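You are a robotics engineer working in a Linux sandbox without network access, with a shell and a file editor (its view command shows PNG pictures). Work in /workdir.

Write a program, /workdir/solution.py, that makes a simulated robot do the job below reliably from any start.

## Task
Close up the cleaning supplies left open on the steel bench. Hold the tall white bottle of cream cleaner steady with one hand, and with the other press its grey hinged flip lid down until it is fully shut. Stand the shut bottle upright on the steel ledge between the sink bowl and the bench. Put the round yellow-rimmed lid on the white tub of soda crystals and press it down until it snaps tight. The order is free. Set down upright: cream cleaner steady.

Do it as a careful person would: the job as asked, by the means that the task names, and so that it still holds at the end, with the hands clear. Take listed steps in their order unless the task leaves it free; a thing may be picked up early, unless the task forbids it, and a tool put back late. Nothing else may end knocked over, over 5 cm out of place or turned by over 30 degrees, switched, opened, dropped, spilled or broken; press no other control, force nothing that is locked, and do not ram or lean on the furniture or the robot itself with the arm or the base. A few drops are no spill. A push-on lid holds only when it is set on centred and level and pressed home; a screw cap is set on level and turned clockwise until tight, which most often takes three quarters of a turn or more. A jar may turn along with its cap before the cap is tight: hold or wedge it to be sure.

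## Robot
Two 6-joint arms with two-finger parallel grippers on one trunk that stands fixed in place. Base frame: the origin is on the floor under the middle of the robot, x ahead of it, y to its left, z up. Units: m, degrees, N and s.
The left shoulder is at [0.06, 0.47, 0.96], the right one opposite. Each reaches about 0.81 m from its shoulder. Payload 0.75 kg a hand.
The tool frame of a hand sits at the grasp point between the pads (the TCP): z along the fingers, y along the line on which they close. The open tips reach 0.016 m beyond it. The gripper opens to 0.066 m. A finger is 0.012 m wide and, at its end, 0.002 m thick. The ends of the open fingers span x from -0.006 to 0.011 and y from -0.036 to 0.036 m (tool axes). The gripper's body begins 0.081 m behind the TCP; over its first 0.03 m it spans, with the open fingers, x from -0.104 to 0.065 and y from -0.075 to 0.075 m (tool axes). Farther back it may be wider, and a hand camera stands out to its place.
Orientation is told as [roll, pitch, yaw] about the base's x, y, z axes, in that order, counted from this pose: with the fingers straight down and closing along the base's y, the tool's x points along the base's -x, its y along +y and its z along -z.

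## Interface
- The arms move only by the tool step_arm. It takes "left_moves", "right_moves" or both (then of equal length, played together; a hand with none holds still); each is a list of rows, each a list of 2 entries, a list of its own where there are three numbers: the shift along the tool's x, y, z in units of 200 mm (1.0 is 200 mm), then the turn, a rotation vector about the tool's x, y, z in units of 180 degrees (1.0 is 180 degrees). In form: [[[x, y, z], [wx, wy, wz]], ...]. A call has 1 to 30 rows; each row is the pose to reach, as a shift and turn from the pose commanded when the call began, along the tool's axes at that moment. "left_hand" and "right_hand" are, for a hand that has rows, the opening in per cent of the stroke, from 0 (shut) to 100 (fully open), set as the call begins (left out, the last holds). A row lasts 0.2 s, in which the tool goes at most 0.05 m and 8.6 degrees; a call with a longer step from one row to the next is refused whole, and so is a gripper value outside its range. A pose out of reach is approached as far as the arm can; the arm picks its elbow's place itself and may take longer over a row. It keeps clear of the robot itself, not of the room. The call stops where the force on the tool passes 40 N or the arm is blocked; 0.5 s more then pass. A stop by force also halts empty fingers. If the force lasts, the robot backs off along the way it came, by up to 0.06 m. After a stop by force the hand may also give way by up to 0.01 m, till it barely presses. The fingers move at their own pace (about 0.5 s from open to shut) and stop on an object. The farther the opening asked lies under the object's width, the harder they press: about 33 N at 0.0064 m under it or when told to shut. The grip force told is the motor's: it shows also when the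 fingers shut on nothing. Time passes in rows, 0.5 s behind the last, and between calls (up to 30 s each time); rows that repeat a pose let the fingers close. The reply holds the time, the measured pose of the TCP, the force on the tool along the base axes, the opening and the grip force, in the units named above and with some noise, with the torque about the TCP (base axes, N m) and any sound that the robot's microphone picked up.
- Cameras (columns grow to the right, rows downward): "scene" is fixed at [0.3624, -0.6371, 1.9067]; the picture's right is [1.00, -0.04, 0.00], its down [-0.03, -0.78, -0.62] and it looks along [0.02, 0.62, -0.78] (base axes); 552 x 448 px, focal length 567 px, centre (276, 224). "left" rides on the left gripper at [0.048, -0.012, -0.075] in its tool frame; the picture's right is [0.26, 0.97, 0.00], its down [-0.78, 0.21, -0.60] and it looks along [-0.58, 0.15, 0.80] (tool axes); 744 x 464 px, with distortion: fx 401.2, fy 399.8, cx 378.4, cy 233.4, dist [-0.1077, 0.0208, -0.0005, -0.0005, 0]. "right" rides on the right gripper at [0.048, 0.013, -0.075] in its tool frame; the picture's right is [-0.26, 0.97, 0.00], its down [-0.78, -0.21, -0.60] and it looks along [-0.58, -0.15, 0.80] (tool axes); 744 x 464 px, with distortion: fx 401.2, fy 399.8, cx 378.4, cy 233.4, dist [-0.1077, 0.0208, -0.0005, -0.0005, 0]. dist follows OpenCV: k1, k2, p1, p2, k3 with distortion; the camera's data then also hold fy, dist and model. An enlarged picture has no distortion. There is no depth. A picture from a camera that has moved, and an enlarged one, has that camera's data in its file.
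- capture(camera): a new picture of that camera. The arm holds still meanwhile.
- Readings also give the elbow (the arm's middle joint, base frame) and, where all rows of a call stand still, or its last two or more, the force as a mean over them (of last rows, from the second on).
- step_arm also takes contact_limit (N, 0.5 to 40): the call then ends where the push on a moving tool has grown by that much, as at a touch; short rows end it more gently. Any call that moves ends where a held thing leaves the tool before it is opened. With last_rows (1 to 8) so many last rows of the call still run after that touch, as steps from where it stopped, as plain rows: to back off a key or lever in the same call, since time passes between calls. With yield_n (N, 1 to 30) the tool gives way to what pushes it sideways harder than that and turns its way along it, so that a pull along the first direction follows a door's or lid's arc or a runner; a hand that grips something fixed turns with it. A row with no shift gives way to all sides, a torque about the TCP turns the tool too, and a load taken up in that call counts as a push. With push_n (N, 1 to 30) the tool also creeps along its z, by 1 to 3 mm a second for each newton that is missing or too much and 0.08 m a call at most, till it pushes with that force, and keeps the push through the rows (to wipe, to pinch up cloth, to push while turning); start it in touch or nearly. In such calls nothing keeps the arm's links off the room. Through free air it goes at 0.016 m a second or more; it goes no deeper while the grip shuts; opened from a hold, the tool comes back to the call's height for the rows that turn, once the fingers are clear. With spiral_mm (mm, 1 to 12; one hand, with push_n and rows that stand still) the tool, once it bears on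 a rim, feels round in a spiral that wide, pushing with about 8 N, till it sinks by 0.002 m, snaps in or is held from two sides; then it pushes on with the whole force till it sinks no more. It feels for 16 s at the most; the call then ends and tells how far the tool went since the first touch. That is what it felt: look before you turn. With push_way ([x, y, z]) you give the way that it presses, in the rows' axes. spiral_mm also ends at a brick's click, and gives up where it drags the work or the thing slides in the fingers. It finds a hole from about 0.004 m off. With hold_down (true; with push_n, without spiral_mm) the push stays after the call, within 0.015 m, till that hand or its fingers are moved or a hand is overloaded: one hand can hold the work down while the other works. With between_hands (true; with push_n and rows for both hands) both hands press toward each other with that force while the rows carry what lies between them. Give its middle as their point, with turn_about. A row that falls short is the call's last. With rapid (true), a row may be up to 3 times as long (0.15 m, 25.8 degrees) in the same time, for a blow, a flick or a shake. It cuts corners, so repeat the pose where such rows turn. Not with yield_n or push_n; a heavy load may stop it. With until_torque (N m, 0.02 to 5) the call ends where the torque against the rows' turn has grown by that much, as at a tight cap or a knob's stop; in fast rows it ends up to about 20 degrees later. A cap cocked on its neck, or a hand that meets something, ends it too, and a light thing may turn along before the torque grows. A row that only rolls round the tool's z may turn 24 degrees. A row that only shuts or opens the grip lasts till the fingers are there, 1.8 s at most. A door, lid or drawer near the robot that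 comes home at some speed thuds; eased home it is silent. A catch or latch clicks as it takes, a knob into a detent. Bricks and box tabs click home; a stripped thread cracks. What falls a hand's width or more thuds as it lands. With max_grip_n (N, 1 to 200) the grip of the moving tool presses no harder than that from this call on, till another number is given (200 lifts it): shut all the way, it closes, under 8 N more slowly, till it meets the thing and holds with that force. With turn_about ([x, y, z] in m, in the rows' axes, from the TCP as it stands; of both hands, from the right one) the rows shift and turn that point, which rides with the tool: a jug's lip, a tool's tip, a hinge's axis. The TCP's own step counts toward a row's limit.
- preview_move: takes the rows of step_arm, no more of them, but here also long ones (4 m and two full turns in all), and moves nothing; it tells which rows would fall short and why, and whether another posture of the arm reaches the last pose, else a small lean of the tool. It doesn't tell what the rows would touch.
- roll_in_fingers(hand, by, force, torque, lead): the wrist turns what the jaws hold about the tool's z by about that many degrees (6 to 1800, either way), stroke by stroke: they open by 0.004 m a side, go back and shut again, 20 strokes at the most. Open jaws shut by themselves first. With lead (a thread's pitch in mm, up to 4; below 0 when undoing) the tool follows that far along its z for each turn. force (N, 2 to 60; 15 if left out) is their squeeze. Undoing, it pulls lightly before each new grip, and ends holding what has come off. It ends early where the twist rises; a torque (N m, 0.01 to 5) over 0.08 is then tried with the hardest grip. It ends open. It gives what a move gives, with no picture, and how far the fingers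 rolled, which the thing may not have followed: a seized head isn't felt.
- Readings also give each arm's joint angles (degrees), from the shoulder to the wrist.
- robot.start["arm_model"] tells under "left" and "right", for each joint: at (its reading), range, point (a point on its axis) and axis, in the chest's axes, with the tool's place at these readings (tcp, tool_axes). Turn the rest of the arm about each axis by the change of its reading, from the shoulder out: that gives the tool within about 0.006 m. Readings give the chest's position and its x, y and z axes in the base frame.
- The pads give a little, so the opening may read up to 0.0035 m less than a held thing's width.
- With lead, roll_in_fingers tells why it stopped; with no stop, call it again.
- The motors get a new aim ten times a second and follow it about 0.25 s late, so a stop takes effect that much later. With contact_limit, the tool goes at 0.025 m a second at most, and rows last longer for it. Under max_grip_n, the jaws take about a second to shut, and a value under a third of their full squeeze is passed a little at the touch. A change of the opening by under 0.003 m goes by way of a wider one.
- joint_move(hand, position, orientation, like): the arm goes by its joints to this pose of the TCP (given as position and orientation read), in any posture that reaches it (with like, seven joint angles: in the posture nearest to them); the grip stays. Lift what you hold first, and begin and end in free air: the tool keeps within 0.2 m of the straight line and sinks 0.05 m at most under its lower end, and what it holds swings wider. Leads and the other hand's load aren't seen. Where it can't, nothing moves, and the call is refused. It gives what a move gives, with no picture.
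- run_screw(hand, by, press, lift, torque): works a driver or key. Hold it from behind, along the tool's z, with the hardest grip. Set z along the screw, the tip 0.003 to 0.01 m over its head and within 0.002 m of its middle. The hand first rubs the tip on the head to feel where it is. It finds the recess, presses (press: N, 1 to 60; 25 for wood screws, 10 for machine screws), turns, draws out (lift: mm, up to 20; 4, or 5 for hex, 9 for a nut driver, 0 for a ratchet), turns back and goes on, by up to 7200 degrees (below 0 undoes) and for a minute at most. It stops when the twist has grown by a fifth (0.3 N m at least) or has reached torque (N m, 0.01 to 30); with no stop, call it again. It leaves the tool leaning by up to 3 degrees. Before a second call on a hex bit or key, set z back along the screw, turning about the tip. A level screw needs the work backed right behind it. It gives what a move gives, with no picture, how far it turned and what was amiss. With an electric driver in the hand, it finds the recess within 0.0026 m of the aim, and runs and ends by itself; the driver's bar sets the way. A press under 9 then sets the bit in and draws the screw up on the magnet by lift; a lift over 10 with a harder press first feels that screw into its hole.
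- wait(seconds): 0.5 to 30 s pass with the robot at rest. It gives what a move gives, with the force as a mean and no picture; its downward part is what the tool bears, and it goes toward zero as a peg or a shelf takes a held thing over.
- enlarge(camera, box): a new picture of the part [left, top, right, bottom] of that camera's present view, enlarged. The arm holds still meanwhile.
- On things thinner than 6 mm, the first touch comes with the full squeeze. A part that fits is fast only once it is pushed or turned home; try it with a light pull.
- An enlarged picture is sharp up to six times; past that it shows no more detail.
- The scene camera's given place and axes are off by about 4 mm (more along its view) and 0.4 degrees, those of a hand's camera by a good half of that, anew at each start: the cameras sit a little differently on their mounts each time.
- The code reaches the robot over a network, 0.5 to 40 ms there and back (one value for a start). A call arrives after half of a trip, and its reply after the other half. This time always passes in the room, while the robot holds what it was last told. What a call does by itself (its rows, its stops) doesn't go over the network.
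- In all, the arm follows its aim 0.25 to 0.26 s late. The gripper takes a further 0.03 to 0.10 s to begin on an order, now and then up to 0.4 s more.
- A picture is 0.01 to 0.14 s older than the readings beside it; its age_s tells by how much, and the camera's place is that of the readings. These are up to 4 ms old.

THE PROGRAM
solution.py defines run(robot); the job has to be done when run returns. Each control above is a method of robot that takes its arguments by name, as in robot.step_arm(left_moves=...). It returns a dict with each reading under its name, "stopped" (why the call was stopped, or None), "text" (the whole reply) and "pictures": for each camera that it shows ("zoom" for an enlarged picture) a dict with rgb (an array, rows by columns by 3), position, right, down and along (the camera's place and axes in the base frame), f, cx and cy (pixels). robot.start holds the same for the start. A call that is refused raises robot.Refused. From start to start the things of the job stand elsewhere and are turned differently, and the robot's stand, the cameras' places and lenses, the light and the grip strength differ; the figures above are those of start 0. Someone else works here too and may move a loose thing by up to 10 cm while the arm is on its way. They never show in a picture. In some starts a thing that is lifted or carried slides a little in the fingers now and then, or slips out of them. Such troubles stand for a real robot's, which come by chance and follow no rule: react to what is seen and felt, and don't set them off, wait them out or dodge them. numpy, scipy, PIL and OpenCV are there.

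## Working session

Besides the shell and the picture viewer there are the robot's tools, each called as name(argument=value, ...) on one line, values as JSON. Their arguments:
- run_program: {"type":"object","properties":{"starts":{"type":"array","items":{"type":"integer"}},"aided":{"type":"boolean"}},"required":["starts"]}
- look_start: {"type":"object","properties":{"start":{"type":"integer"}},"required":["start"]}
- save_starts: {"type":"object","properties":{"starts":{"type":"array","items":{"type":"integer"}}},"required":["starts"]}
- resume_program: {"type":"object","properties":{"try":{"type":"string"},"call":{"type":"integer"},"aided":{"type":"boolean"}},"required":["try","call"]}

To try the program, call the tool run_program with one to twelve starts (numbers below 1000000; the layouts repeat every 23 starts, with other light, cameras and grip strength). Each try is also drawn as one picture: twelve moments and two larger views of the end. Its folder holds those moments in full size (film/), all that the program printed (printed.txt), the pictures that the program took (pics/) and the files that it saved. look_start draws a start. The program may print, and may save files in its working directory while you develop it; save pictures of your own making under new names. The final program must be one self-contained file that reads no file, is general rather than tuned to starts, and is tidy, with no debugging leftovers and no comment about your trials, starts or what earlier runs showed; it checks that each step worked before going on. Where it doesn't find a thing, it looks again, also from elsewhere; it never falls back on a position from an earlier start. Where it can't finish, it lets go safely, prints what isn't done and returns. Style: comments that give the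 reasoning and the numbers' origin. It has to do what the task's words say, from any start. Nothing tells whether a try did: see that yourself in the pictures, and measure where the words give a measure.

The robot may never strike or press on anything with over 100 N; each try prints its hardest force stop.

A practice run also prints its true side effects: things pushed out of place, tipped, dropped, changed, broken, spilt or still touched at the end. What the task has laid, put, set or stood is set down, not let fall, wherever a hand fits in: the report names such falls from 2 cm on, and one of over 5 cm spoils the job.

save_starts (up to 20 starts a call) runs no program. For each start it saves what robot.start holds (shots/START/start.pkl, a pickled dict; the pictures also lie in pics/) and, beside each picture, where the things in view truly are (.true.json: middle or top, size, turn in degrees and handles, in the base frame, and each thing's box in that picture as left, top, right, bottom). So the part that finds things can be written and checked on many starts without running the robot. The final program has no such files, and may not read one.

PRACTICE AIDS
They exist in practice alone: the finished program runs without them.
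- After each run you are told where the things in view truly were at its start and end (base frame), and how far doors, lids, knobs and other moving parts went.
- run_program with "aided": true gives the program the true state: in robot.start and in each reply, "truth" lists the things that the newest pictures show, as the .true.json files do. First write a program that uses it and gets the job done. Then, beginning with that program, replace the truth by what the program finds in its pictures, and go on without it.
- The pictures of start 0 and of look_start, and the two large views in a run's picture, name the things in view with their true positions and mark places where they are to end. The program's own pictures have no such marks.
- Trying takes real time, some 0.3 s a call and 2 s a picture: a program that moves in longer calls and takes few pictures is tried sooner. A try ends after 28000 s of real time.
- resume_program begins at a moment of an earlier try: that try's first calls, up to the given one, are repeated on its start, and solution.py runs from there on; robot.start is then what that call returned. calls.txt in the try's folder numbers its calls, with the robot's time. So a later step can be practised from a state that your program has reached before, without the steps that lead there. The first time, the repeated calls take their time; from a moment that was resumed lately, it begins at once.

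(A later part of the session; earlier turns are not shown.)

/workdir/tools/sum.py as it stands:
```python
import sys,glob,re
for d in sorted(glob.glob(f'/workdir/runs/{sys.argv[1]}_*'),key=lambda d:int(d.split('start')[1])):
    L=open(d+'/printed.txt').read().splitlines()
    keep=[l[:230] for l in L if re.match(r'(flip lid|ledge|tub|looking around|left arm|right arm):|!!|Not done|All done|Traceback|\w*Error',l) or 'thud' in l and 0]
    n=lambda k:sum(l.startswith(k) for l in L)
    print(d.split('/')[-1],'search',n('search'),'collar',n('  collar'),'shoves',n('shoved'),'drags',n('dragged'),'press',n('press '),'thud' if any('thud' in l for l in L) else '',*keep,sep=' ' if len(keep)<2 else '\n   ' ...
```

run_program(starts=[0,1,2,3,5,6], aided=true)

```text
start 0: the program ran to its end; ended at 138 s after 99 calls; force stops 1, the hardest at 40 N; side effects: none; picture: runs/029_start0/film.png
truly, at the start (base frame, m): cream cleaner bottle middle [0.472, -0.05, 1.036], turned -175.0 degrees; cream cleaner flip lid middle [0.48, -0.059, 1.193], turned to 50.0 degrees (shut 0.0, open 165.0); sink ledge top [0.69, 0.245, 0.88], turned -90.0 degrees; soda crystals tub middle [0.53, -0.15, 0.942], turned -90.0 degrees; lid middle [0.47, -0.28, 0.893], turned -90.0 degrees; teaspoon middle [0.63, -0.585, 0.895], turned -88.0 degrees
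truly, at the end (base frame, m): cream cleaner bottle middle [0.683, 0.238, 1.028], turned -141.0 degrees; cream cleaner flip lid middle [0.682, 0.238, 1.177], turned to -0.0 degrees (shut 0.0, open 165.0); soda crystals tub middle [0.532, -0.149, 0.942], turned -90.0 degrees; lid middle [0.532, -0.149, 0.994], turned -82.0 degrees; teaspoon middle [0.63, -0.585, 0.895], turned -88.0 degrees
truly, parts that move: cream cleaner flip lid turns from 0 (shut) to 165 (open) degrees: 50 at the start, -0 to 50 on the way, -0 at the end; dish soap dispenser push pad slides from 0 (shut) to 12 (open) mm: -0 at the start, -0 to -0 on the way, -0 at the end; spray trigger turns from 0 (shut) to 20 (open) degrees: -0 at the start, -0 to -0 on the way, -0 at the end; tap lever turns from 0 (shut) to 38 (open) degrees: 0 at the start, 0 to 0 on the way, 0 at the end; tap spout turns from -55 (shut) to 55 (open) degrees: 0 at the start, 0 to 0 on the way, 0 at the end; glasswasher start button slides from 0 (shut) to 2 (open) mm: -0 at the start, -0 to -0 on the way, -0 at the end; glasswasher program dial turns from 0 (shut) to 240 (open) degrees: 0 at the start, 0 to 0 on the way, 0 at the end
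 0.942], 'tilt': 0}
      TRUE lid {'centre': [0.505, -0.135, 1.044], 'tilt': 3}
  gap 46.1 miss [-7.  11.2  0. ]
!! ['stops so far: 1, the hardest at 40 N']
  watch: tub 0.61 [-0.5 -1.   0. ] lid (array([-17.1,   6.3,  27.6]), array([3.6, 0.6]), 230)
      TRUE soda crystals tub {'centre': [0.53, -0.15, 0.942], 'tilt': 0}
      TRUE lid {'centre': [0.512, -0.144, 1.021], 'tilt': 3}
  gap 23.6 miss [0.6 3.2 0. ]
!! ['stops so far: 1, the hardest at 40 N']
  watch: tub 0.59 [-0.5 -1.   0. ] lid (array([-17.9,   5.9,  13.2]), array([4.1, 0.5]), 230)
      TRUE soda crystals tub {'centre': [0.53, -0.15, 0.942], 'tilt': 0}
      TRUE lid {'centre': [0.512, -0.144, 1.005], 'tilt': 4}
  gap 9.7 miss [-0.2  2.8  0. ]
!! ['stops so far: 1, the hardest at 40 N']
laid right [ 0.4611 -0.1515  0.9995] c-p [-3. -4.  3.] F [1. 1. 9.] w 0.0072 q [  60.   25.  106. -103.   74.   44.]  heard: click
!! ['stops so far: 1, the hardest at 40 N']
!! ['stops so far: 1, the hardest at 40 N']
!! ['stops so far: 1, the hardest at 40 N']
  watch: tub 0.57 [-1. -1.  0.] lid (array([-18.9,   6.6,   5.5]), array([-6.5,  2.5]), 240)
      TRUE soda crystals tub {'centre': [0.53, -0.15, 0.942], 'tilt': 0}
      TRUE lid {'centre': [0.511, -0.144, 0.998], 'tilt': 7}
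!! ['stops so far: 1, the hardest at 40 N']
  lid [ 0.5117 -0.1507  0.9997] [-4.   0.3] 240
!! ['stops so far: 1, the hardest at 40 N']
!! ['stops so far: 1, the hardest at 40 N']
!! ['stops so far: 1, the hardest at 40 N']
shoved right [ 0.4674 -0.1385  0.9951] c-p [ 2. -3. 13.] F [-16.  -9.  -3.] w 0.0001 q [40. 13. 93. -4. 40.  7.]  heard: click [23. -8. -0.]
!! ['stops so far: 1, the hardest at 40 N']
!! ['stops so far: 1, the hardest at 40 N']
  watch: tub 0.45 [-1.5 -2.   0. ] lid (array([0.6, 0.7, 1.9]), array([0.2, 0. ]), 229)
      TRUE soda crystals tub {'centre': [0.53, -0.15, 0.942], 'tilt': 0}
      TRUE lid {'centre': [0.53, -0.15, 0.995], 'tilt': 0}
!! ['stops so far: 1, the hardest at 40 N']
!! ['stops so far: 1, the hardest at 40 N']
press right [ 0.5317 -0.1573  1.0164] c-p [-4. -2. -5.] F [ 2.  0. 18.] w 0.0001 q [33. 18. 81.  1. 44. -3.]  heard: snap
!! ['stops so far: 1, the hardest at 40 N']
!! ['stops so far: 1, the hardest at 40 N']
  watch: tub 0.44 [ 1. -1.  0.] lid (array([1.9, 1.5, 1.4]), array([0.2, 0.1]), 240)
      TRUE soda crystals tub {'centre': [0.532, -0.149, 0.942], 'tilt': 0}
      TRUE lid {'centre': [0.532, -0.149, 0.994], 'tilt': 0}
!! ['stops so far: 1, the hardest at 40 N']
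All done.

start 1: the program ran to its end; ended at 136 s after 95 calls; force stops 0; side effects: none; picture: runs/029_start1/film.png
truly, at the start (base frame, m): cream cleaner bottle middle [0.36, 0.032, 1.036], turned 147.0 degrees; cream cleaner flip lid middle [0.361, 0.02, 1.193], turned to 50.0 degrees (shut 0.0, open 165.0); sink ledge top [0.59, 0.245, 0.88], turned -90.0 degrees; soda crystals tub middle [0.389, -0.103, 0.942], turned 105.0 degrees; lid middle [0.37, -0.28, 0.893], turned -90.0 degrees; dish brush middle [0.578, -0.48, 0.908], turned 86.0 degrees; teaspoon middle [0.53, -0.585, 0.895], turned -88.0 degrees
truly, at the end (base frame, m): cream cleaner bottle middle [0.595, 0.243, 1.028], turned 180.0 degrees; cream cleaner flip lid middle [0.595, 0.244, 1.177], turned to -0.0 degrees (shut 0.0, open 165.0); sink ledge top [0.59, 0.245, 0.88], turned -90.0 degrees; soda crystals tub middle [0.389, -0.103, 0.942], turned 105.0 degrees; teaspoon middle [0.53, -0.585, 0.895], turned -88.0 degrees; dish brush middle [0.578, -0.48, 0.908], turned 86.0 degrees; lid middle [0.389, -0.103, 0.994], turned -95.0 degrees
truly, parts that move: cream cleaner flip lid turns from 0 (shut) to 165 (open) degrees: 50 at the start, -0 to 50 on the way, -0 at the end; dish soap dispenser push pad slides from 0 (shut) to 12 (open) mm: -0 at the start, -0 to -0 on the way, -0 at the end; spray trigger turns from 0 (shut) to 20 (open) degrees: -0 at the start, -0 to -0 on the way, -0 at the end; tap lever turns from 0 (shut) to 38 (open) degrees: 0 at the start, 0 to 0 on the way, 0 at the end; tap spout turns from -55 (shut) to 55 (open) degrees: 0 at the start, 0 to 0 on the way, 0 at the end
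UE soda crystals tub {'centre': [0.389, -0.103, 0.942], 'tilt': 0}
      TRUE lid {'centre': [0.252, -0.279, 0.893], 'tilt': 0}
  lid [ 0.2547 -0.2684  0.9004] [-1.4 -0.8] 189
at rim right [ 0.1949 -0.2489  0.903 ] c-p [2. 0. 6.] F [-4. 11. -9.] w 0.0358 q [101.  16. 138. -60.  85.  68.]  heard: click [-1.5  0.4  0.1]
pinched right [ 0.196  -0.2488  0.9043] c-p [1. 0. 4.] F [-3.  9. -1.] w 0.0109 q [100.  16. 138. -61.  85.  68.]  heard: click
lifted right [ 0.2437 -0.2607  1.0561] c-p [-0.  0. 10.] F [  1.  -2. -10.] w 0.0084 q [ 92.  -3. 137. -79. 103.  47.]  heard: click
  watch: tub 0.48 [-1.5 -2.   0. ] lid (array([-11.9,  -6. ,  53.7]), array([ 1.6, -0. ]), 235)
      TRUE soda crystals tub {'centre': [0.389, -0.103, 0.942], 'tilt': 0}
      TRUE lid {'centre': [0.376, -0.109, 1.046], 'tilt': 1}
  gap 47.8 miss [  5.5 -10.6   0. ]
  watch: tub 0.51 [-1.5 -2.   0. ] lid (array([-18.6,   5.1,  32.6]), array([1.6, 0.1]), 235)
      TRUE soda crystals tub {'centre': [0.389, -0.103, 0.942], 'tilt': 0}
      TRUE lid {'centre': [0.37, -0.098, 1.025], 'tilt': 1}
  gap 26.6 miss [-1.2  0.4  0. ]
  watch: tub 0.5 [-1.5 -2.   0. ] lid (array([-17.4,   3.9,  18.8]), array([1.7, 0.3]), 235)
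      TRUE soda crystals tub {'centre': [0.389, -0.103, 0.942], 'tilt': 0}
      TRUE lid {'centre': [0.371, -0.099, 1.01], 'tilt': 1}
  gap 12.9 miss [-0.  -0.8  0. ]
laid right [ 0.3089 -0.0706  1.0072] c-p [ 1. -1. -2.] F [-2. -2.  7.] w 0.0085 q [ 83.  33.  93. -86.  97.  37.]  heard: click
  watch: tub 0.5 [-2.  -1.5  0. ] lid (array([-18.3,   3.7,   6.5]), array([-6.4,  1.5]), 240)
      TRUE soda crystals tub {'centre': [0.389, -0.103, 0.942], 'tilt': 0}
      TRUE lid {'centre': [0.371, -0.099, 0.998], 'tilt': 7}
  lid [ 0.3721 -0.1008  1.001 ] [-7.6  3.1] 240
shoved right [ 0.3288 -0.0913  1.0054] c-p [ 6. -1.  4.] F [-14. -14.  -4.] w 0.0 q [55. 11. 88. -1. 66.  5.]  heard: click [22. -5. -0.]
  watch: tub 0.41 [-1.  -2.5  0. ] lid (array([ 0.2, -0.7,  3.6]), array([0.4, 0.1]), 185)
      TRUE soda crystals tub {'centre': [0.389, -0.103, 0.942], 'tilt': 0}
      TRUE lid {'centre': [0.389, -0.103, 0.995], 'tilt': 0}
press right [ 0.394  -0.1006  1.0166] c-p [-2.  0. -8.] F [ 7.  6. 22.] w 0.0 q [48. 17. 77.  1. 70. -3.]  heard: snap
  watch: tub 0.34 [ 0.  -2.5  0. ] lid (array([-0.2, -1.6,  5.4]), array([0.2, 0.5]), 109)
      TRUE soda crystals tub {'centre': [0.389, -0.103, 0.942], 'tilt': 0}
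      TRUE lid {'centre': [0.389, -0.103, 0.994], 'tilt': 0}
All done.

start 2: the program ran to its end; ended at 137 s after 97 calls; force stops 0; side effects: none; picture: runs/029_start2/film.png
truly, at the start (base frame, m): cream cleaner bottle middle [0.441, 0.019, 1.036], turned -128.0 degrees; cream cleaner flip lid middle [0.453, 0.019, 1.193], turned to 50.0 degrees (shut 0.0, open 165.0); sink ledge top [0.64, 0.245, 0.88], turned -90.0 degrees; soda crystals tub middle [0.349, -0.135, 0.942], turned 0.0 degrees; lid middle [0.42, -0.28, 0.893], turned -90.0 degrees; teaspoon middle [0.58, -0.585, 0.895], turned -88.0 degrees; dish brush middle [0.628, -0.48, 0.908], turned 86.0 degrees
truly, at the end (base frame, m): cream cleaner bottle middle [0.643, 0.234, 1.028], turned -95.0 degrees; cream cleaner flip lid middle [0.643, 0.234, 1.177], turned to -0.0 degrees (shut 0.0, open 165.0); sink ledge top [0.64, 0.245, 0.88], turned -90.0 degrees; soda crystals tub middle [0.352, -0.134, 0.942], turned -1.0 degrees; lid middle [0.352, -0.134, 0.994], turned -84.0 degrees; teaspoon middle [0.58, -0.585, 0.895], turned -88.0 degrees; dish brush middle [0.628, -0.48, 0.908], turned 86.0 degrees
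truly, parts that move: cream cleaner flip lid turns from 0 (shut) to 165 (open) degrees: 50 at the start, -0 to 50 on the way, -0 at the end; dish soap dispenser push pad slides from 0 (shut) to 12 (open) mm: -0 at the start, -0 to -0 on the way, -0 at the end; spray trigger turns from 0 (shut) to 20 (open) degrees: -0 at the start, -0 to -0 on the way, -0 at the end; tap spout turns from -55 (shut) to 55 (open) degrees: 0 at the start, 0 to 0 on the way, 0 at the end; glasswasher start button slides from 0 (shut) to 2 (open) mm: -0 at the start, -0 to -0 on the way, -0 at the end; glasswasher program dial turns from 0 (shut) to 240 (open) degrees: 0 at the start, 0 to 0 on the way, 0 at the end; top drawer slides from 0 (shut) to 420 (open) mm: 0 at the start, 0 to 0 on the way, 0 at the end

      TRUE soda crystals tub {'centre': [0.349, -0.135, 0.942], 'tilt': 0}
      TRUE lid {'centre': [0.307, -0.283, 0.893], 'tilt': 0}
  lid [ 0.3129 -0.2823  0.902 ] [-3.  -2.1] 192
at rim right [ 0.2557 -0.2625  0.905 ] c-p [1. 1. 6.] F [ -2.   8. -10.] w 0.0359 q [ 88.  15. 142. -73.  80.  70.]  heard: click [1.1 0.8 0.6]
pinched right [ 0.2562 -0.2625  0.9055] c-p [0. 1. 6.] F [0. 7. 0.] w 0.0113 q [ 88.  15. 142. -73.  80.  70.]  heard: click
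lifted right [ 0.3046 -0.275   1.0588] c-p [ 1. -1. 10.] F [-1.  1. -9.] w 0.0075 q [ 78.  -3. 139. -89.  94.  48.]  heard: click
  watch: tub 0.91 [0.  0.5 0. ] lid (array([-24.6,   0.8,  54.7]), array([ 1.9, -0.2]), 228)
      TRUE soda crystals tub {'centre': [0.349, -0.135, 0.942], 'tilt': 0}
      TRUE lid {'centre': [0.324, -0.134, 1.047], 'tilt': 2}
  gap 49.1 miss [-7.2 -3.8  0. ]
  watch: tub 0.9 [0.  0.5 0. ] lid (array([-16.9,   5.1,  32.8]), array([ 1.7, -0.4]), 228)
      TRUE soda crystals tub {'centre': [0.349, -0.135, 0.942], 'tilt': 0}
      TRUE lid {'centre': [0.332, -0.129, 1.025], 'tilt': 2}
  gap 27.1 miss [0.5 0.5 0. ]
  watch: tub 0.81 [0.  0.5 0. ] lid (array([-17.3,   3.5,  17.2]), array([ 1.9, -0.4]), 228)
      TRUE soda crystals tub {'centre': [0.349, -0.135, 0.942], 'tilt': 0}
      TRUE lid {'centre': [0.331, -0.132, 1.009], 'tilt': 2}
  gap 11.6 miss [ 0.1 -1.2  0. ]
laid right [ 0.2757 -0.1122  1.0059] c-p [-1.  2. -3.] F [ 0. -1.  8.] w 0.0074 q [ 87.  27. 105. -84. 101.  45.]  heard: click
  watch: tub 0.7 [-0.5  0.5  0. ] lid (array([-19.1,   3. ,   5.9]), array([-6.9,  0.7]), 240)
      TRUE soda crystals tub {'centre': [0.349, -0.135, 0.942], 'tilt': 0}
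      TRUE lid {'centre': [0.33, -0.132, 0.998], 'tilt': 7}
  lid [ 0.3341 -0.1366  0.9997] [-6.5  2.7] 240
shoved right [ 0.2903 -0.1282  1.0027] c-p [ 7. -1.  3.] F [-12.  -8.   1.] w 0.0002 q [ 56.   1. 101.  -1.  63.   5.]  heard: click [23. -3. -0.]
  watch: tub 0.87 [2.  0.5 0. ] lid (array([ 2.7, -0.3,  3.1]), array([ 0.2, -0. ]), 240)
      TRUE soda crystals tub {'centre': [0.351, -0.135, 0.942], 'tilt': 0}
      TRUE lid {'centre': [0.351, -0.135, 0.995], 'tilt': 0}
press right [ 0.3568 -0.1356  1.0142] c-p [-1.  1. -7.] F [ 2.  2. 20.] w 0.0002 q [48.  7. 91.  1. 66. -4.]  heard: snap
  watch: tub 0.81 [2.5 1.  0. ] lid (array([2.8, 0.6, 2. ]), array([ 0.2, -0. ]), 240)
      TRUE soda crystals tub {'centre': [0.352, -0.134, 0.942], 'tilt': 0}
      TRUE lid {'centre': [0.352, -0.134, 0.994], 'tilt': 0}
All done.

start 3: the program ran to its end; ended at 366 s after 278 calls; force stops 0; side effects: none; picture: runs/029_start3/film.png
truly, at the start (base frame, m): cream cleaner bottle middle [0.416, 0.089, 1.036], turned -179.0 degrees; cream cleaner flip lid middle [0.424, 0.079, 1.193], turned to 50.0 degrees (shut 0.0, open 165.0); sink ledge top [0.59, 0.295, 0.88], turned -90.0 degrees; soda crystals tub middle [0.37, -0.062, 0.942], turned -161.0 degrees; teaspoon middle [0.53, -0.535, 0.895], turned -88.0 degrees; lid middle [0.37, -0.23, 0.893], turned -90.0 degrees; dish brush middle [0.578, -0.43, 0.908], turned 86.0 degrees; cereal bowl middle [0.585, -0.68, 0.922], turned -90.0 degrees
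truly, at the end (base frame, m): cream cleaner bottle middle [0.588, 0.281, 1.028], turned -152.0 degrees; cream cleaner flip lid middle [0.587, 0.281, 1.177], turned to -0.0 degrees (shut 0.0, open 165.0); soda crystals tub middle [0.377, -0.054, 0.942], turned -161.0 degrees; teaspoon middle [0.53, -0.535, 0.895], turned -88.0 degrees; dish brush middle [0.578, -0.43, 0.908], turned 86.0 degrees; cereal bowl middle [0.585, -0.68, 0.922], turned -90.0 degrees
truly, parts that move: cream cleaner flip lid turns from 0 (shut) to 165 (open) degrees: 50 at the start, -0 to 50 on the way, -0 at the end; dish soap dispenser push pad slides from 0 (shut) to 12 (open) mm: -0 at the start, -0 to -0 on the way, -0 at the end; spray trigger turns from 0 (shut) to 20 (open) degrees: -0 at the start, -0 to -0 on the way, -0 at the end; tap lever turns from 0 (shut) to 38 (open) degrees: 0 at the start, 0 to 0 on the way, 0 at the end; tap spout turns from -55 (shut) to 55 (open) degrees: 0 at the start, 0 to 0 on the way, 0 at the end
4. -0. 56.  0.]  heard: snap
  watch: tub 0.13 [-0.5 20.   0. ] lid (array([2.4, 1.2, 2.5]), array([ 0.6, -0. ]), 106)
      TRUE soda crystals tub {'centre': [0.372, -0.061, 0.942], 'tilt': 0}
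      TRUE lid {'centre': [0.372, -0.061, 0.994], 'tilt': 0}
tub: the tub has been moved
  watch: tub 0.41 [ 0.5 -1.   0. ] lid (array([2.5, 1.3, 2.2]), array([0.3, 0.1]), 240)
      TRUE soda crystals tub {'centre': [0.372, -0.061, 0.942], 'tilt': 0}
      TRUE lid {'centre': [0.372, -0.061, 0.994], 'tilt': 0}
  watch: tub 0.41 [ 0.5 -1.   0. ] lid (array([2.5, 1.3, 2.2]), array([0.3, 0.1]), 240)
      TRUE soda crystals tub {'centre': [0.372, -0.061, 0.942], 'tilt': 0}
      TRUE lid {'centre': [0.372, -0.061, 0.994], 'tilt': 0}
  lid [ 0.3667 -0.0562  1.0012] [-0.8 -2.3] 225
press right [ 0.3678 -0.0554  1.0218] c-p [  1.  -1. -10.] F [ 2.  4. 21.] w 0.0001 q [54. 14. 83. -1. 57.  2.]  
press right [ 0.368  -0.0545  1.0218] c-p [ -1.  -0. -18.] F [ 3.  3. 27.] w 0.0001 q [54. 13. 84. -1. 55.  2.]  
press right [ 0.3689 -0.0535  1.0215] c-p [ -2.  -1. -26.] F [ 3.  3. 32.] w 0.0001 q [54. 13. 85. -1. 53.  2.]  
  watch: tub 0.12 [5.5 2.  0. ] lid (array([5. , 4.5, 2.2]), array([0.4, 0.1]), 105)
      TRUE soda crystals tub {'centre': [0.375, -0.057, 0.942], 'tilt': 0}
      TRUE lid {'centre': [0.375, -0.057, 0.994], 'tilt': 0}
tub: the tub has been moved
  watch: tub 0.41 [3.  2.5 0. ] lid (array([5. , 4.5, 2.1]), array([0.3, 0.1]), 240)
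      TRUE soda crystals tub {'centre': [0.375, -0.057, 0.942], 'tilt': 0}
      TRUE lid {'centre': [0.375, -0.057, 0.994], 'tilt': 0}
  watch: tub 0.41 [0. 0. 0.] lid (array([2. , 2. , 2.2]), array([0.3, 0.1]), 240)
      TRUE soda crystals tub {'centre': [0.375, -0.057, 0.942], 'tilt': 0}
      TRUE lid {'centre': [0.375, -0.057, 0.994], 'tilt': 0}
  lid [ 0.3693 -0.0529  1.0013] [-0.9 -2.3] 221
press right [ 0.3712 -0.0517  1.0218] c-p [-2.  1. -9.] F [ 4.  5. 19.] w 0.0002 q [54. 15. 82. -1. 57.  2.]  
press right [ 0.3717 -0.0508  1.0219] c-p [ -3.   1. -17.] F [ 1.  0. 21.] w 0.0002 q [54. 14. 83. -1. 55.  2.]  
press right [ 0.3724 -0.0502  1.0216] c-p [ -0.  -2. -25.] F [ 1.  3. 28.] w 0.0002 q [54. 14. 84. -1. 54.  2.]  
  watch: tub 0.14 [3. 3. 0.] lid (array([3.7, 4.5, 4.1]), array([0.7, 0.2]), 105)
      TRUE soda crystals tub {'centre': [0.377, -0.054, 0.942], 'tilt': 0}
      TRUE lid {'centre': [0.377, -0.054, 0.994], 'tilt': 0}
tub: the tub has been moved
Not done: the flip lid is not shut; the tub is not closed

start 5: the program ran to its end; ended at 163 s after 116 calls; force stops 0; side effects: none; picture: runs/029_start5/film.png
truly, at the start (base frame, m): cream cleaner bottle middle [0.396, 0.068, 1.036], turned -71.0 degrees; cream cleaner flip lid middle [0.403, 0.078, 1.193], turned to 50.0 degrees (shut 0.0, open 165.0); sink ledge top [0.69, 0.295, 0.88], turned -90.0 degrees; soda crystals tub middle [0.413, -0.092, 0.942], turned -5.0 degrees; lid middle [0.47, -0.23, 0.893], turned -90.0 degrees; teaspoon middle [0.63, -0.535, 0.895], turned -88.0 degrees
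truly, at the end (base frame, m): cream cleaner bottle middle [0.68, 0.291, 1.028], turned -37.0 degrees; cream cleaner flip lid middle [0.68, 0.291, 1.177], turned to -0.0 degrees (shut 0.0, open 165.0); soda crystals tub middle [0.413, -0.092, 0.942], turned -5.0 degrees; lid middle [0.413, -0.092, 0.994], turned -91.0 degrees; teaspoon middle [0.63, -0.535, 0.895], turned -88.0 degrees
truly, parts that move: cream cleaner flip lid turns from 0 (shut) to 165 (open) degrees: 50 at the start, -0 to 50 on the way, -0 at the end; dish soap dispenser push pad slides from 0 (shut) to 12 (open) mm: -0 at the start, -0 to -0 on the way, -0 at the end; spray trigger turns from 0 (shut) to 20 (open) degrees: -0 at the start, -0 to -0 on the way, -0 at the end; tap spout turns from -55 (shut) to 55 (open) degrees: 0 at the start, 0 to 0 on the way, 0 at the end; glasswasher start button slides from 0 (shut) to 2 (open) mm: -0 at the start, -0 to -0 on the way, -0 at the end; glasswasher program dial turns from 0 (shut) to 240 (open) degrees: 0 at the start, 0 to 0 on the way, 0 at the end; glasswasher power button slides from 0 (shut) to 2 (open) mm: -0 at the start, -0 to -0 on the way, -0 at the end
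025], 'tilt': 2}
  gap 25.7 miss [-0.7  2.3  0. ]
  watch: tub 0.68 [-0.5  0.5  0. ] lid (array([-18.4,   3.9,  18.6]), array([ 1.5, -1.2]), 234)
      TRUE soda crystals tub {'centre': [0.413, -0.092, 0.942], 'tilt': 0}
      TRUE lid {'centre': [0.394, -0.087, 1.012], 'tilt': 2}
  gap 12.8 miss [-0.7  0.7  0. ]
laid right [ 0.339  -0.0889  0.9935] c-p [ 1. -1.  1.] F [-0.  2.  7.] w 0.0074 q [ 79.  28. 102. -89.  87.  40.]  heard: click
  watch: tub 0.6 [-1.5  1.   0. ] lid (array([-21.4,   5.5,   4.6]), array([-7.2,  2. ]), 240)
      TRUE soda crystals tub {'centre': [0.413, -0.092, 0.942], 'tilt': 0}
      TRUE lid {'centre': [0.392, -0.086, 0.998], 'tilt': 8}
  lid [ 0.3898 -0.087   1.0032] [-4.9 -0.8] 240
shoved right [ 0.3468 -0.0784  1.0043] c-p [ 7. -1.  7.] F [-11. -11.  -4.] w 0.0 q [55.  9. 92. -2. 53.  6.]  heard: click [25. -7. -0.]
  watch: tub 0.62 [-0.5  1.5  0. ] lid (array([-3.2,  1. ,  4.4]), array([-4.1,  2. ]), 240)
      TRUE soda crystals tub {'centre': [0.413, -0.092, 0.942], 'tilt': 0}
      TRUE lid {'centre': [0.409, -0.09, 0.998], 'tilt': 5}
press right [ 0.4142 -0.0928  1.0236] c-p [ -2.   1. -11.] F [ 4.  1. 19.] w 0.0 q [46. 14. 82.  1. 57. -4.]  
press right [ 0.415  -0.0925  1.0234] c-p [ -0.  -2. -19.] F [-0.  3. 24.] w 0.0 q [46. 14. 83.  1. 56. -4.]  
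press right [ 0.4155 -0.0924  1.0233] c-p [ -3.   0. -27.] F [-3. -6. 25.] w 0.0 q [46. 13. 84.  1. 54. -4.]  
  watch: tub 0.61 [0.  1.5 0. ] lid (array([-2.3,  1. ,  4.4]), array([-4.1,  2.1]), 240)
      TRUE soda crystals tub {'centre': [0.413, -0.092, 0.942], 'tilt': 0}
      TRUE lid {'centre': [0.41, -0.09, 0.998], 'tilt': 5}
  lid [ 0.4088 -0.0911  1.0031] [-2.  -0.8] 240
shoved right [ 0.3539 -0.0673  1.0063] c-p [4. 0. 8.] F [-10. -10.  -4.] w 0.0 q [55. 12. 89. -4. 55.  9.]   [ 6. -3. -0.]
  watch: tub 0.67 [0. 1. 0.] lid (array([ 1.3, -1.3,  1.4]), array([-0.,  0.]), 227)
      TRUE soda crystals tub {'centre': [0.413, -0.092, 0.942], 'tilt': 0}
      TRUE lid {'centre': [0.414, -0.092, 0.995], 'tilt': 0}
press right [ 0.4149 -0.0921  1.0204] c-p [-2. -0. -6.] F [ 4.  3. 17.] w 0.0 q [47. 15. 82.  0. 57. -1.]  
press right [ 0.4148 -0.0923  1.0194] c-p [ -2.   1. -13.] F [ 3.  3. 22.] w 0.0 q [47. 14. 84.  0. 55. -1.]  heard: snap
  watch: tub 0.6 [0.5 1.5 0. ] lid (array([ 0.9, -0.7,  0.7]), array([ 0., -0.]), 240)
      TRUE soda crystals tub {'centre': [0.413, -0.092, 0.942], 'tilt': 0}
      TRUE lid {'centre': [0.413, -0.092, 0.994], 'tilt': 0}
All done.

start 6: the program ran to its end; ended at 198 s after 155 calls; force stops 0; side effects: none; picture: runs/029_start6/film.png
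truly, at the start (base frame, m): cream cleaner bottle middle [0.417, -0.013, 1.036], turned 132.0 degrees; cream cleaner flip lid middle [0.415, -0.025, 1.193], turned to 50.0 degrees (shut 0.0, open 165.0); sink ledge top [0.64, 0.195, 0.88], turned -90.0 degrees; soda crystals tub middle [0.395, -0.143, 0.942], turned -94.0 degrees; lid middle [0.42, -0.33, 0.893], turned -90.0 degrees; dish brush middle [0.628, -0.53, 0.908], turned 86.0 degrees; teaspoon middle [0.58, -0.635, 0.895], turned -88.0 degrees
truly, at the end (base frame, m): cream cleaner bottle middle [0.631, 0.185, 1.028], turned 171.0 degrees; cream cleaner flip lid middle [0.631, 0.185, 1.177], turned to -0.0 degrees (shut 0.0, open 165.0); soda crystals tub middle [0.386, -0.15, 0.942], turned -94.0 degrees; lid middle [0.386, -0.15, 0.994], turned -79.0 degrees; dish brush middle [0.628, -0.53, 0.908], turned 86.0 degrees; teaspoon middle [0.58, -0.635, 0.895], turned -88.0 degrees
truly, parts that move: cream cleaner flip lid turns from 0 (shut) to 165 (open) degrees: 50 at the start, -0 to 50 on the way, -0 at the end; dish soap dispenser push pad slides from 0 (shut) to 12 (open) mm: -0 at the start, -0 to -0 on the way, -0 at the end; spray trigger turns from 0 (shut) to 20 (open) degrees: -0 at the start, -0 to -0 on the way, -0 at the end; tap spout turns from -55 (shut) to 55 (open) degrees: 0 at the start, 0 to 0 on the way, 0 at the end; glasswasher program dial turns from 0 (shut) to 240 (open) degrees: 0 at the start, 0 to 0 on the way, 0 at the end
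. 22.] w 0.0 q [44. 11. 86. -0. 67. -1.]  
press right [ 0.3998 -0.1471  1.0165] c-p [ -1.   1. -19.] F [ 1.  2. 31.] w 0.0 q [44. 10. 87. -0. 66. -1.]  
press right [ 0.4008 -0.1465  1.0164] c-p [ -2.   0. -27.] F [ 1.  0. 36.] w 0.0 q [44. 10. 88. -0. 64. -0.]  
  watch: tub 0.18 [20.  11.5  0. ] lid (array([2.7, 2. , 1.1]), array([ 0.3, -0.1]), 128)
      TRUE soda crystals tub {'centre': [0.397, -0.141, 0.942], 'tilt': 0}
      TRUE lid {'centre': [0.397, -0.141, 0.994], 'tilt': 0}
tub: the tub has been moved
  watch: tub 0.42 [ 0.5 -0.5  0. ] lid (array([2.7, 2. , 1. ]), array([ 0.3, -0. ]), 240)
      TRUE soda crystals tub {'centre': [0.397, -0.141, 0.942], 'tilt': 0}
      TRUE lid {'centre': [0.397, -0.141, 0.994], 'tilt': 0}
  watch: tub 0.42 [0. 0. 0.] lid (array([2.7, 2. , 1. ]), array([ 0.3, -0. ]), 240)
      TRUE soda crystals tub {'centre': [0.397, -0.141, 0.942], 'tilt': 0}
      TRUE lid {'centre': [0.397, -0.141, 0.994], 'tilt': 0}
  lid [ 0.3974 -0.1476  0.9968] [ 3.6 -3.6] 240
press right [ 0.3983 -0.1447  1.0166] c-p [  2.  -1. -12.] F [ 1.  4. 24.] w 0.0002 q [44. 11. 86.  0. 67. -0.]  
press right [ 0.3984 -0.1447  1.0166] c-p [  2.  -1. -20.] F [-4. -0. 28.] w 0.0002 q [44. 10. 87.  0. 66. -1.]  
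press right [ 0.3994 -0.144   1.0165] c-p [  1.  -2. -28.] F [-6. -4. 31.] w 0.0002 q [44. 10. 88.  0. 64. -1.]  
  watch: tub 0.11 [20. 20.  0.] lid (array([4.2, 3.3, 0.7]), array([ 0.1, -0.2]), 136)
      TRUE soda crystals tub {'centre': [0.399, -0.14, 0.942], 'tilt': 0}
      TRUE lid {'centre': [0.399, -0.14, 0.994], 'tilt': 0}
tub: the tub has been moved
  watch: tub 0.42 [1.5 1.  0. ] lid (array([4.1, 3.3, 0.9]), array([0.2, 0. ]), 240)
      TRUE soda crystals tub {'centre': [0.399, -0.14, 0.942], 'tilt': 0}
      TRUE lid {'centre': [0.399, -0.14, 0.994], 'tilt': 0}
  watch: tub 0.42 [1.5 1.  0. ] lid (array([4.1, 3.3, 0.9]), array([0.2, 0. ]), 240)
      TRUE soda crystals tub {'centre': [0.399, -0.14, 0.942], 'tilt': 0}
      TRUE lid {'centre': [0.399, -0.14, 0.994], 'tilt': 0}
  lid [ 0.3989 -0.1463  0.9968] [ 3.6 -3.5] 240
shoved right [ 0.4422 -0.1149  1.0065] c-p [-4. -1. 22.] F [19. 16.  4.] w 0.0 q [43. 22. 71.  1. 72. -1.]   [-7. -6. -0.]
  watch: tub 0.26 [11.5 20.   0. ] lid (array([-8.8, -7.1,  1.2]), array([-0.2, -0.8]), 103)
      TRUE soda crystals tub {'centre': [0.386, -0.15, 0.942], 'tilt': 0}
      TRUE lid {'centre': [0.386, -0.15, 0.994], 'tilt': 0}
tub: the tub has been moved
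Not done: the tub is not closed
```

```bash
cd /workdir; grep -v "spot\|TRUE" runs/029_start3/printed.txt | head -70 | cut -c1-150; python tools/sum.py 029 | cut -c1-400
```

```text
edges [0.238] [0.7565]
ledge [0.593  0.2888 0.88  ]
search -52 [0.4157 0.094  1.1479]
  collar left [0.4137 0.0926 1.1535] in tool [-30.7  -1.6 164. ]
  collar right [0.4117 0.0891 1.1778] in tool [-52.7   0.4 148.9]
  collar right [0.4149 0.0913 1.1736] in tool [ 0.9 -1.2 64.6]
  collar right [0.4128 0.0893 1.1747] in tool [  5.2 -10.7  63.6]
  collar right [0.4139 0.0886 1.1745] in tool [ 5.6 10.1 64.9]
  collar left [0.4186 0.0906 1.1555] in tool [-2.4  2.  63.6]
  collar left [0.4181 0.0902 1.156 ] in tool [-2.6 -9.5 63.8]
hinge -52.0 open 50.0 1.57
  collar left [0.4197 0.0907 1.1565] in tool [ 0.9  1.3 21.2]
grip left [0.4156 0.0951 1.1608] c-p [ 1. -2.  8.] F [-7.  7.  0.] w 0.033 q [-43.  -5. 102. -31.  16.  33.]  
swept right [0.4053 0.0835 1.2165] c-p [-9. -9. 30.] F [18. 28. 16.] w 0.0001 q [58. 30. 37. -1. 51.  1.]  heard: click
pressed right [0.405  0.0819 1.2144] c-p [ -4. -10.  24.] F [15. 26. 17.] w 0.0001 q [58. 28. 41. -0. 48.  1.]  heard: click
flip lid: the right arm cannot reach [0.408 0.08  1.244]
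search -52 [0.4158 0.094  1.1479]
  collar left [0.4135 0.0914 1.1536] in tool [-27.6  -3.9 167. ]
  collar right [0.4107 0.088  1.1782] in tool [-49.1  -2.4 147.4]
  collar right [0.415  0.0913 1.1734] in tool [ 2.6 -0.6 67.1]
  collar right [0.4106 0.0873 1.1753] in tool [  3.4 -13.5  60.7]
  collar right [0.4136 0.0888 1.1745] in tool [ 9.   9.5 66.9]
  collar right [0.4126 0.0898 1.174 ] in tool [  3.6 -19.4  65.8]
  collar left [0.4178 0.0902 1.1558] in tool [-3.4  4.  63.7]
  collar left [0.4178 0.0895 1.1564] in tool [ -4.9 -10.5  64.9]
hinge -75.0 open 0.0 0.84
  collar left [0.4193 0.0904 1.1568] in tool [-0.1  2.6 19.8]
grip left [0.4175 0.0949 1.1611] c-p [2. 1. 8.] F [-10.   6.   0.] w 0.0331 q [-43.  -5. 102. -32.  15.  34.]  
swept right [0.407  0.0854 1.2146] c-p [-2.  0.  9.] F [-13. -22. -13.] w 0.0001 q [58. 30. 36.  0. 51. -0.]  
pressed right [0.4044 0.0836 1.2147] c-p [-6. -8. 24.] F [16. 25. 16.] w 0.0001 q [58. 28. 40.  0. 48.  0.]  
pressed right [0.4054 0.0851 1.2139] c-p [ -0.   1. -12.] F [ 9. 11. 18.] w 0.0001 q [58. 28. 42. -0. 46.  0.]  
pressed right [0.4064 0.083  1.2137] c-p [  2.   1. -17.] F [ 8. 14. 24.] w 0.0001 q [58. 27. 45. -0. 44.  1.]  
flip lid: the right arm cannot reach [0.408 0.082 1.243]
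search -52 [0.4122 0.0985 1.1496]
  collar left [0.4152 0.0897 1.1528] in tool [-36.4  -3.3 170.9]
  collar right [0.4112 0.0885 1.1785] in tool [-53.5   2.7 149.5]
  collar right [0.415  0.0909 1.1737] in tool [ 1.7 -1.7 66.2]
  collar right [0.4117 0.0881 1.175 ] in tool [  6.2 -12.4  62.2]
  collar right [0.4145 0.0897 1.1742] in tool [ 2. 10. 65.]
  collar left [0.4195 0.09   1.1553] in tool [-1.1  1.7 63.4]
  collar left [0.4184 0.0901 1.1557] in tool [ -0.7 -10.3  62.1]
hinge -75.0 open 0.0 0.83
  collar left [0.4203 0.0904 1.1567] in tool [ 0.6  0.3 20.9]
grip left [0.4174 0.0948 1.1609] c-p [ 0. -1.  8.] F [-10.   8.  -1.] w 0.0329 q [-43.  -5. 102. -31.  16.  33.]  
swept right [0.4073 0.0853 1.2146] c-p [-1. -0.  9.] F [-13. -24. -14.] w 0.0001 q [58. 31. 36. -1. 52.  1.]  
pressed right [0.4069 0.083  1.2144] c-p [-3. -9. 23.] F [ 0.  1. -4.] w 0.0001 q [58. 28. 40. -1. 48.  1.]  
pressed right [0.4079 0.0837 1.2137] c-p [  2.  -0. -10.] F [ 4.  8. 16.] w 0.0001 q [58. 28. 42. -0. 46.  0.]  
pressed right [0.4068 0.0841 1.2137] c-p [ -1.   2. -16.] F [12. 17. 26.] w 0.0001 q [58. 27. 44. -1. 44.  1.]  
flip lid: the right arm cannot reach [0.409 0.082 1.244]
search -52 [0.4163 0.095  1.148 ]
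  collar left [0.4151 0.0908 1.1533] in tool [-31.2  -2.  168. ]
  collar right [0.4124 0.089  1.1779] in tool [-54.1   2.  149.5]
  collar right [0.4157 0.0912 1.1736] in tool [ 3.8 -2.5 65.8]
  collar right [0.4135 0.0894 1.1743] in tool [  4.6 -11.   63. ]
  collar left [0.4197 0.0903 1.1555] in tool [-4.7  6.  64.1]
  collar left [0.4186 0.0905 1.1567] in tool [-3.  -7.6 61.2]
hinge -75.0 open 0.0 0.84
  collar left [0.4208 0.0905 1.1567] in tool [-0.6  0.2 21.9]
grip left [0.4177 0.0939 1.1618] c-p [-0. -2.  7.] F [-4.  5. -0.] w 0.0333 q [-43.  -5. 101. -33.  15.  35.]  
swept right [0.408  0.0844 1.2146] c-p [-2.  0. 10.] F [-13. -23. -13.] w 0.0 q [58. 30. 36. -1. 52.  1.]  
pressed right [0.4051 0.0831 1.2146] c-p [-5. -6. 20.] F [14. 24. 17.] w 0.0 q [58. 28. 40. -0. 48.  1.]  
pressed right [0.4079 0.083  1.2137] c-p [  2.  -0. -11.] F [-7. -8.  2.] w 0.0 q [58. 28. 43. -1. 46.  0.]  
pressed right [0.4054 0.0824 1.2137] c-p [ -0.   3. -17.] F [-5. -8.  5.] w 0.0 q [58. 27. 44.  0. 45.  0.]  
flip lid: the right arm cannot reach [0.409 0.082 1.244]
search -52 [0.4185 0.0928 1.1473]
  collar left [0.4161 0.0962 1.1522] in tool [-27.9  -0.8 163.1]
  collar left [0.4234 0.0936 1.1537] in tool [-0.5  5.4 66.4]
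  collar left [0.4223 0.0928 1.1536] in tool [ 0.7 -8.1 66.3]
  collar left [0.4241 0.0926 1.1551] in tool [ 0.2  0.3 21.9]
grip left [0.4187 0.0968 1.1583] c-p [-6.  4. 17.] F [ 12. -12.   5.] w 0.0331 q [-46.  -5. 102.  -4.  14.   4.]  
029_start0 | search | 1 | collar | 9 | shoves | 2 | drags | 0 | press | 1 |  | !! ['stops so far: 1, the hardest at 40 N', 'stopped in row 4 (left hand): the force on the tool passed its limit at 40 N (the readings are from after the stop); the commanded pose is now the measured one'] | !! ['stops so far: 1, the hardest at 40 N'] | !! ['stops so far: 1, the hardest at 40 N'] | !! ['stops so far: 1
029_start1 search 1 collar 8 shoves 2 drags 0 press 1  All done.
029_start2 search 1 collar 9 shoves 2 drags 0 press 1  All done.
029_start3 | search | 5 | collar | 37 | shoves | 3 | drags | 0 | press | 11 |  | flip lid: the right arm cannot reach [0.408 0.08  1.244] | flip lid: the right arm cannot reach [0.408 0.082 1.243] | flip lid: the right arm cannot reach [0.409 0.082 1.244] | flip lid: the right arm cannot reach [0.409 0.082 1.244] | tub: the tub has been moved | tub: the tub has been moved | tub: the tub has been m
029_start5 search 1 collar 8 shoves 3 drags 0 press 5  All done.
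029_start6 | search | 1 | collar | 9 | shoves | 3 | drags | 0 | press | 8 |  | tub: the tub has been moved | tub: the tub has been moved | tub: the tub has been moved | tub: the tub has been moved | Not done: the tub is not closed
```

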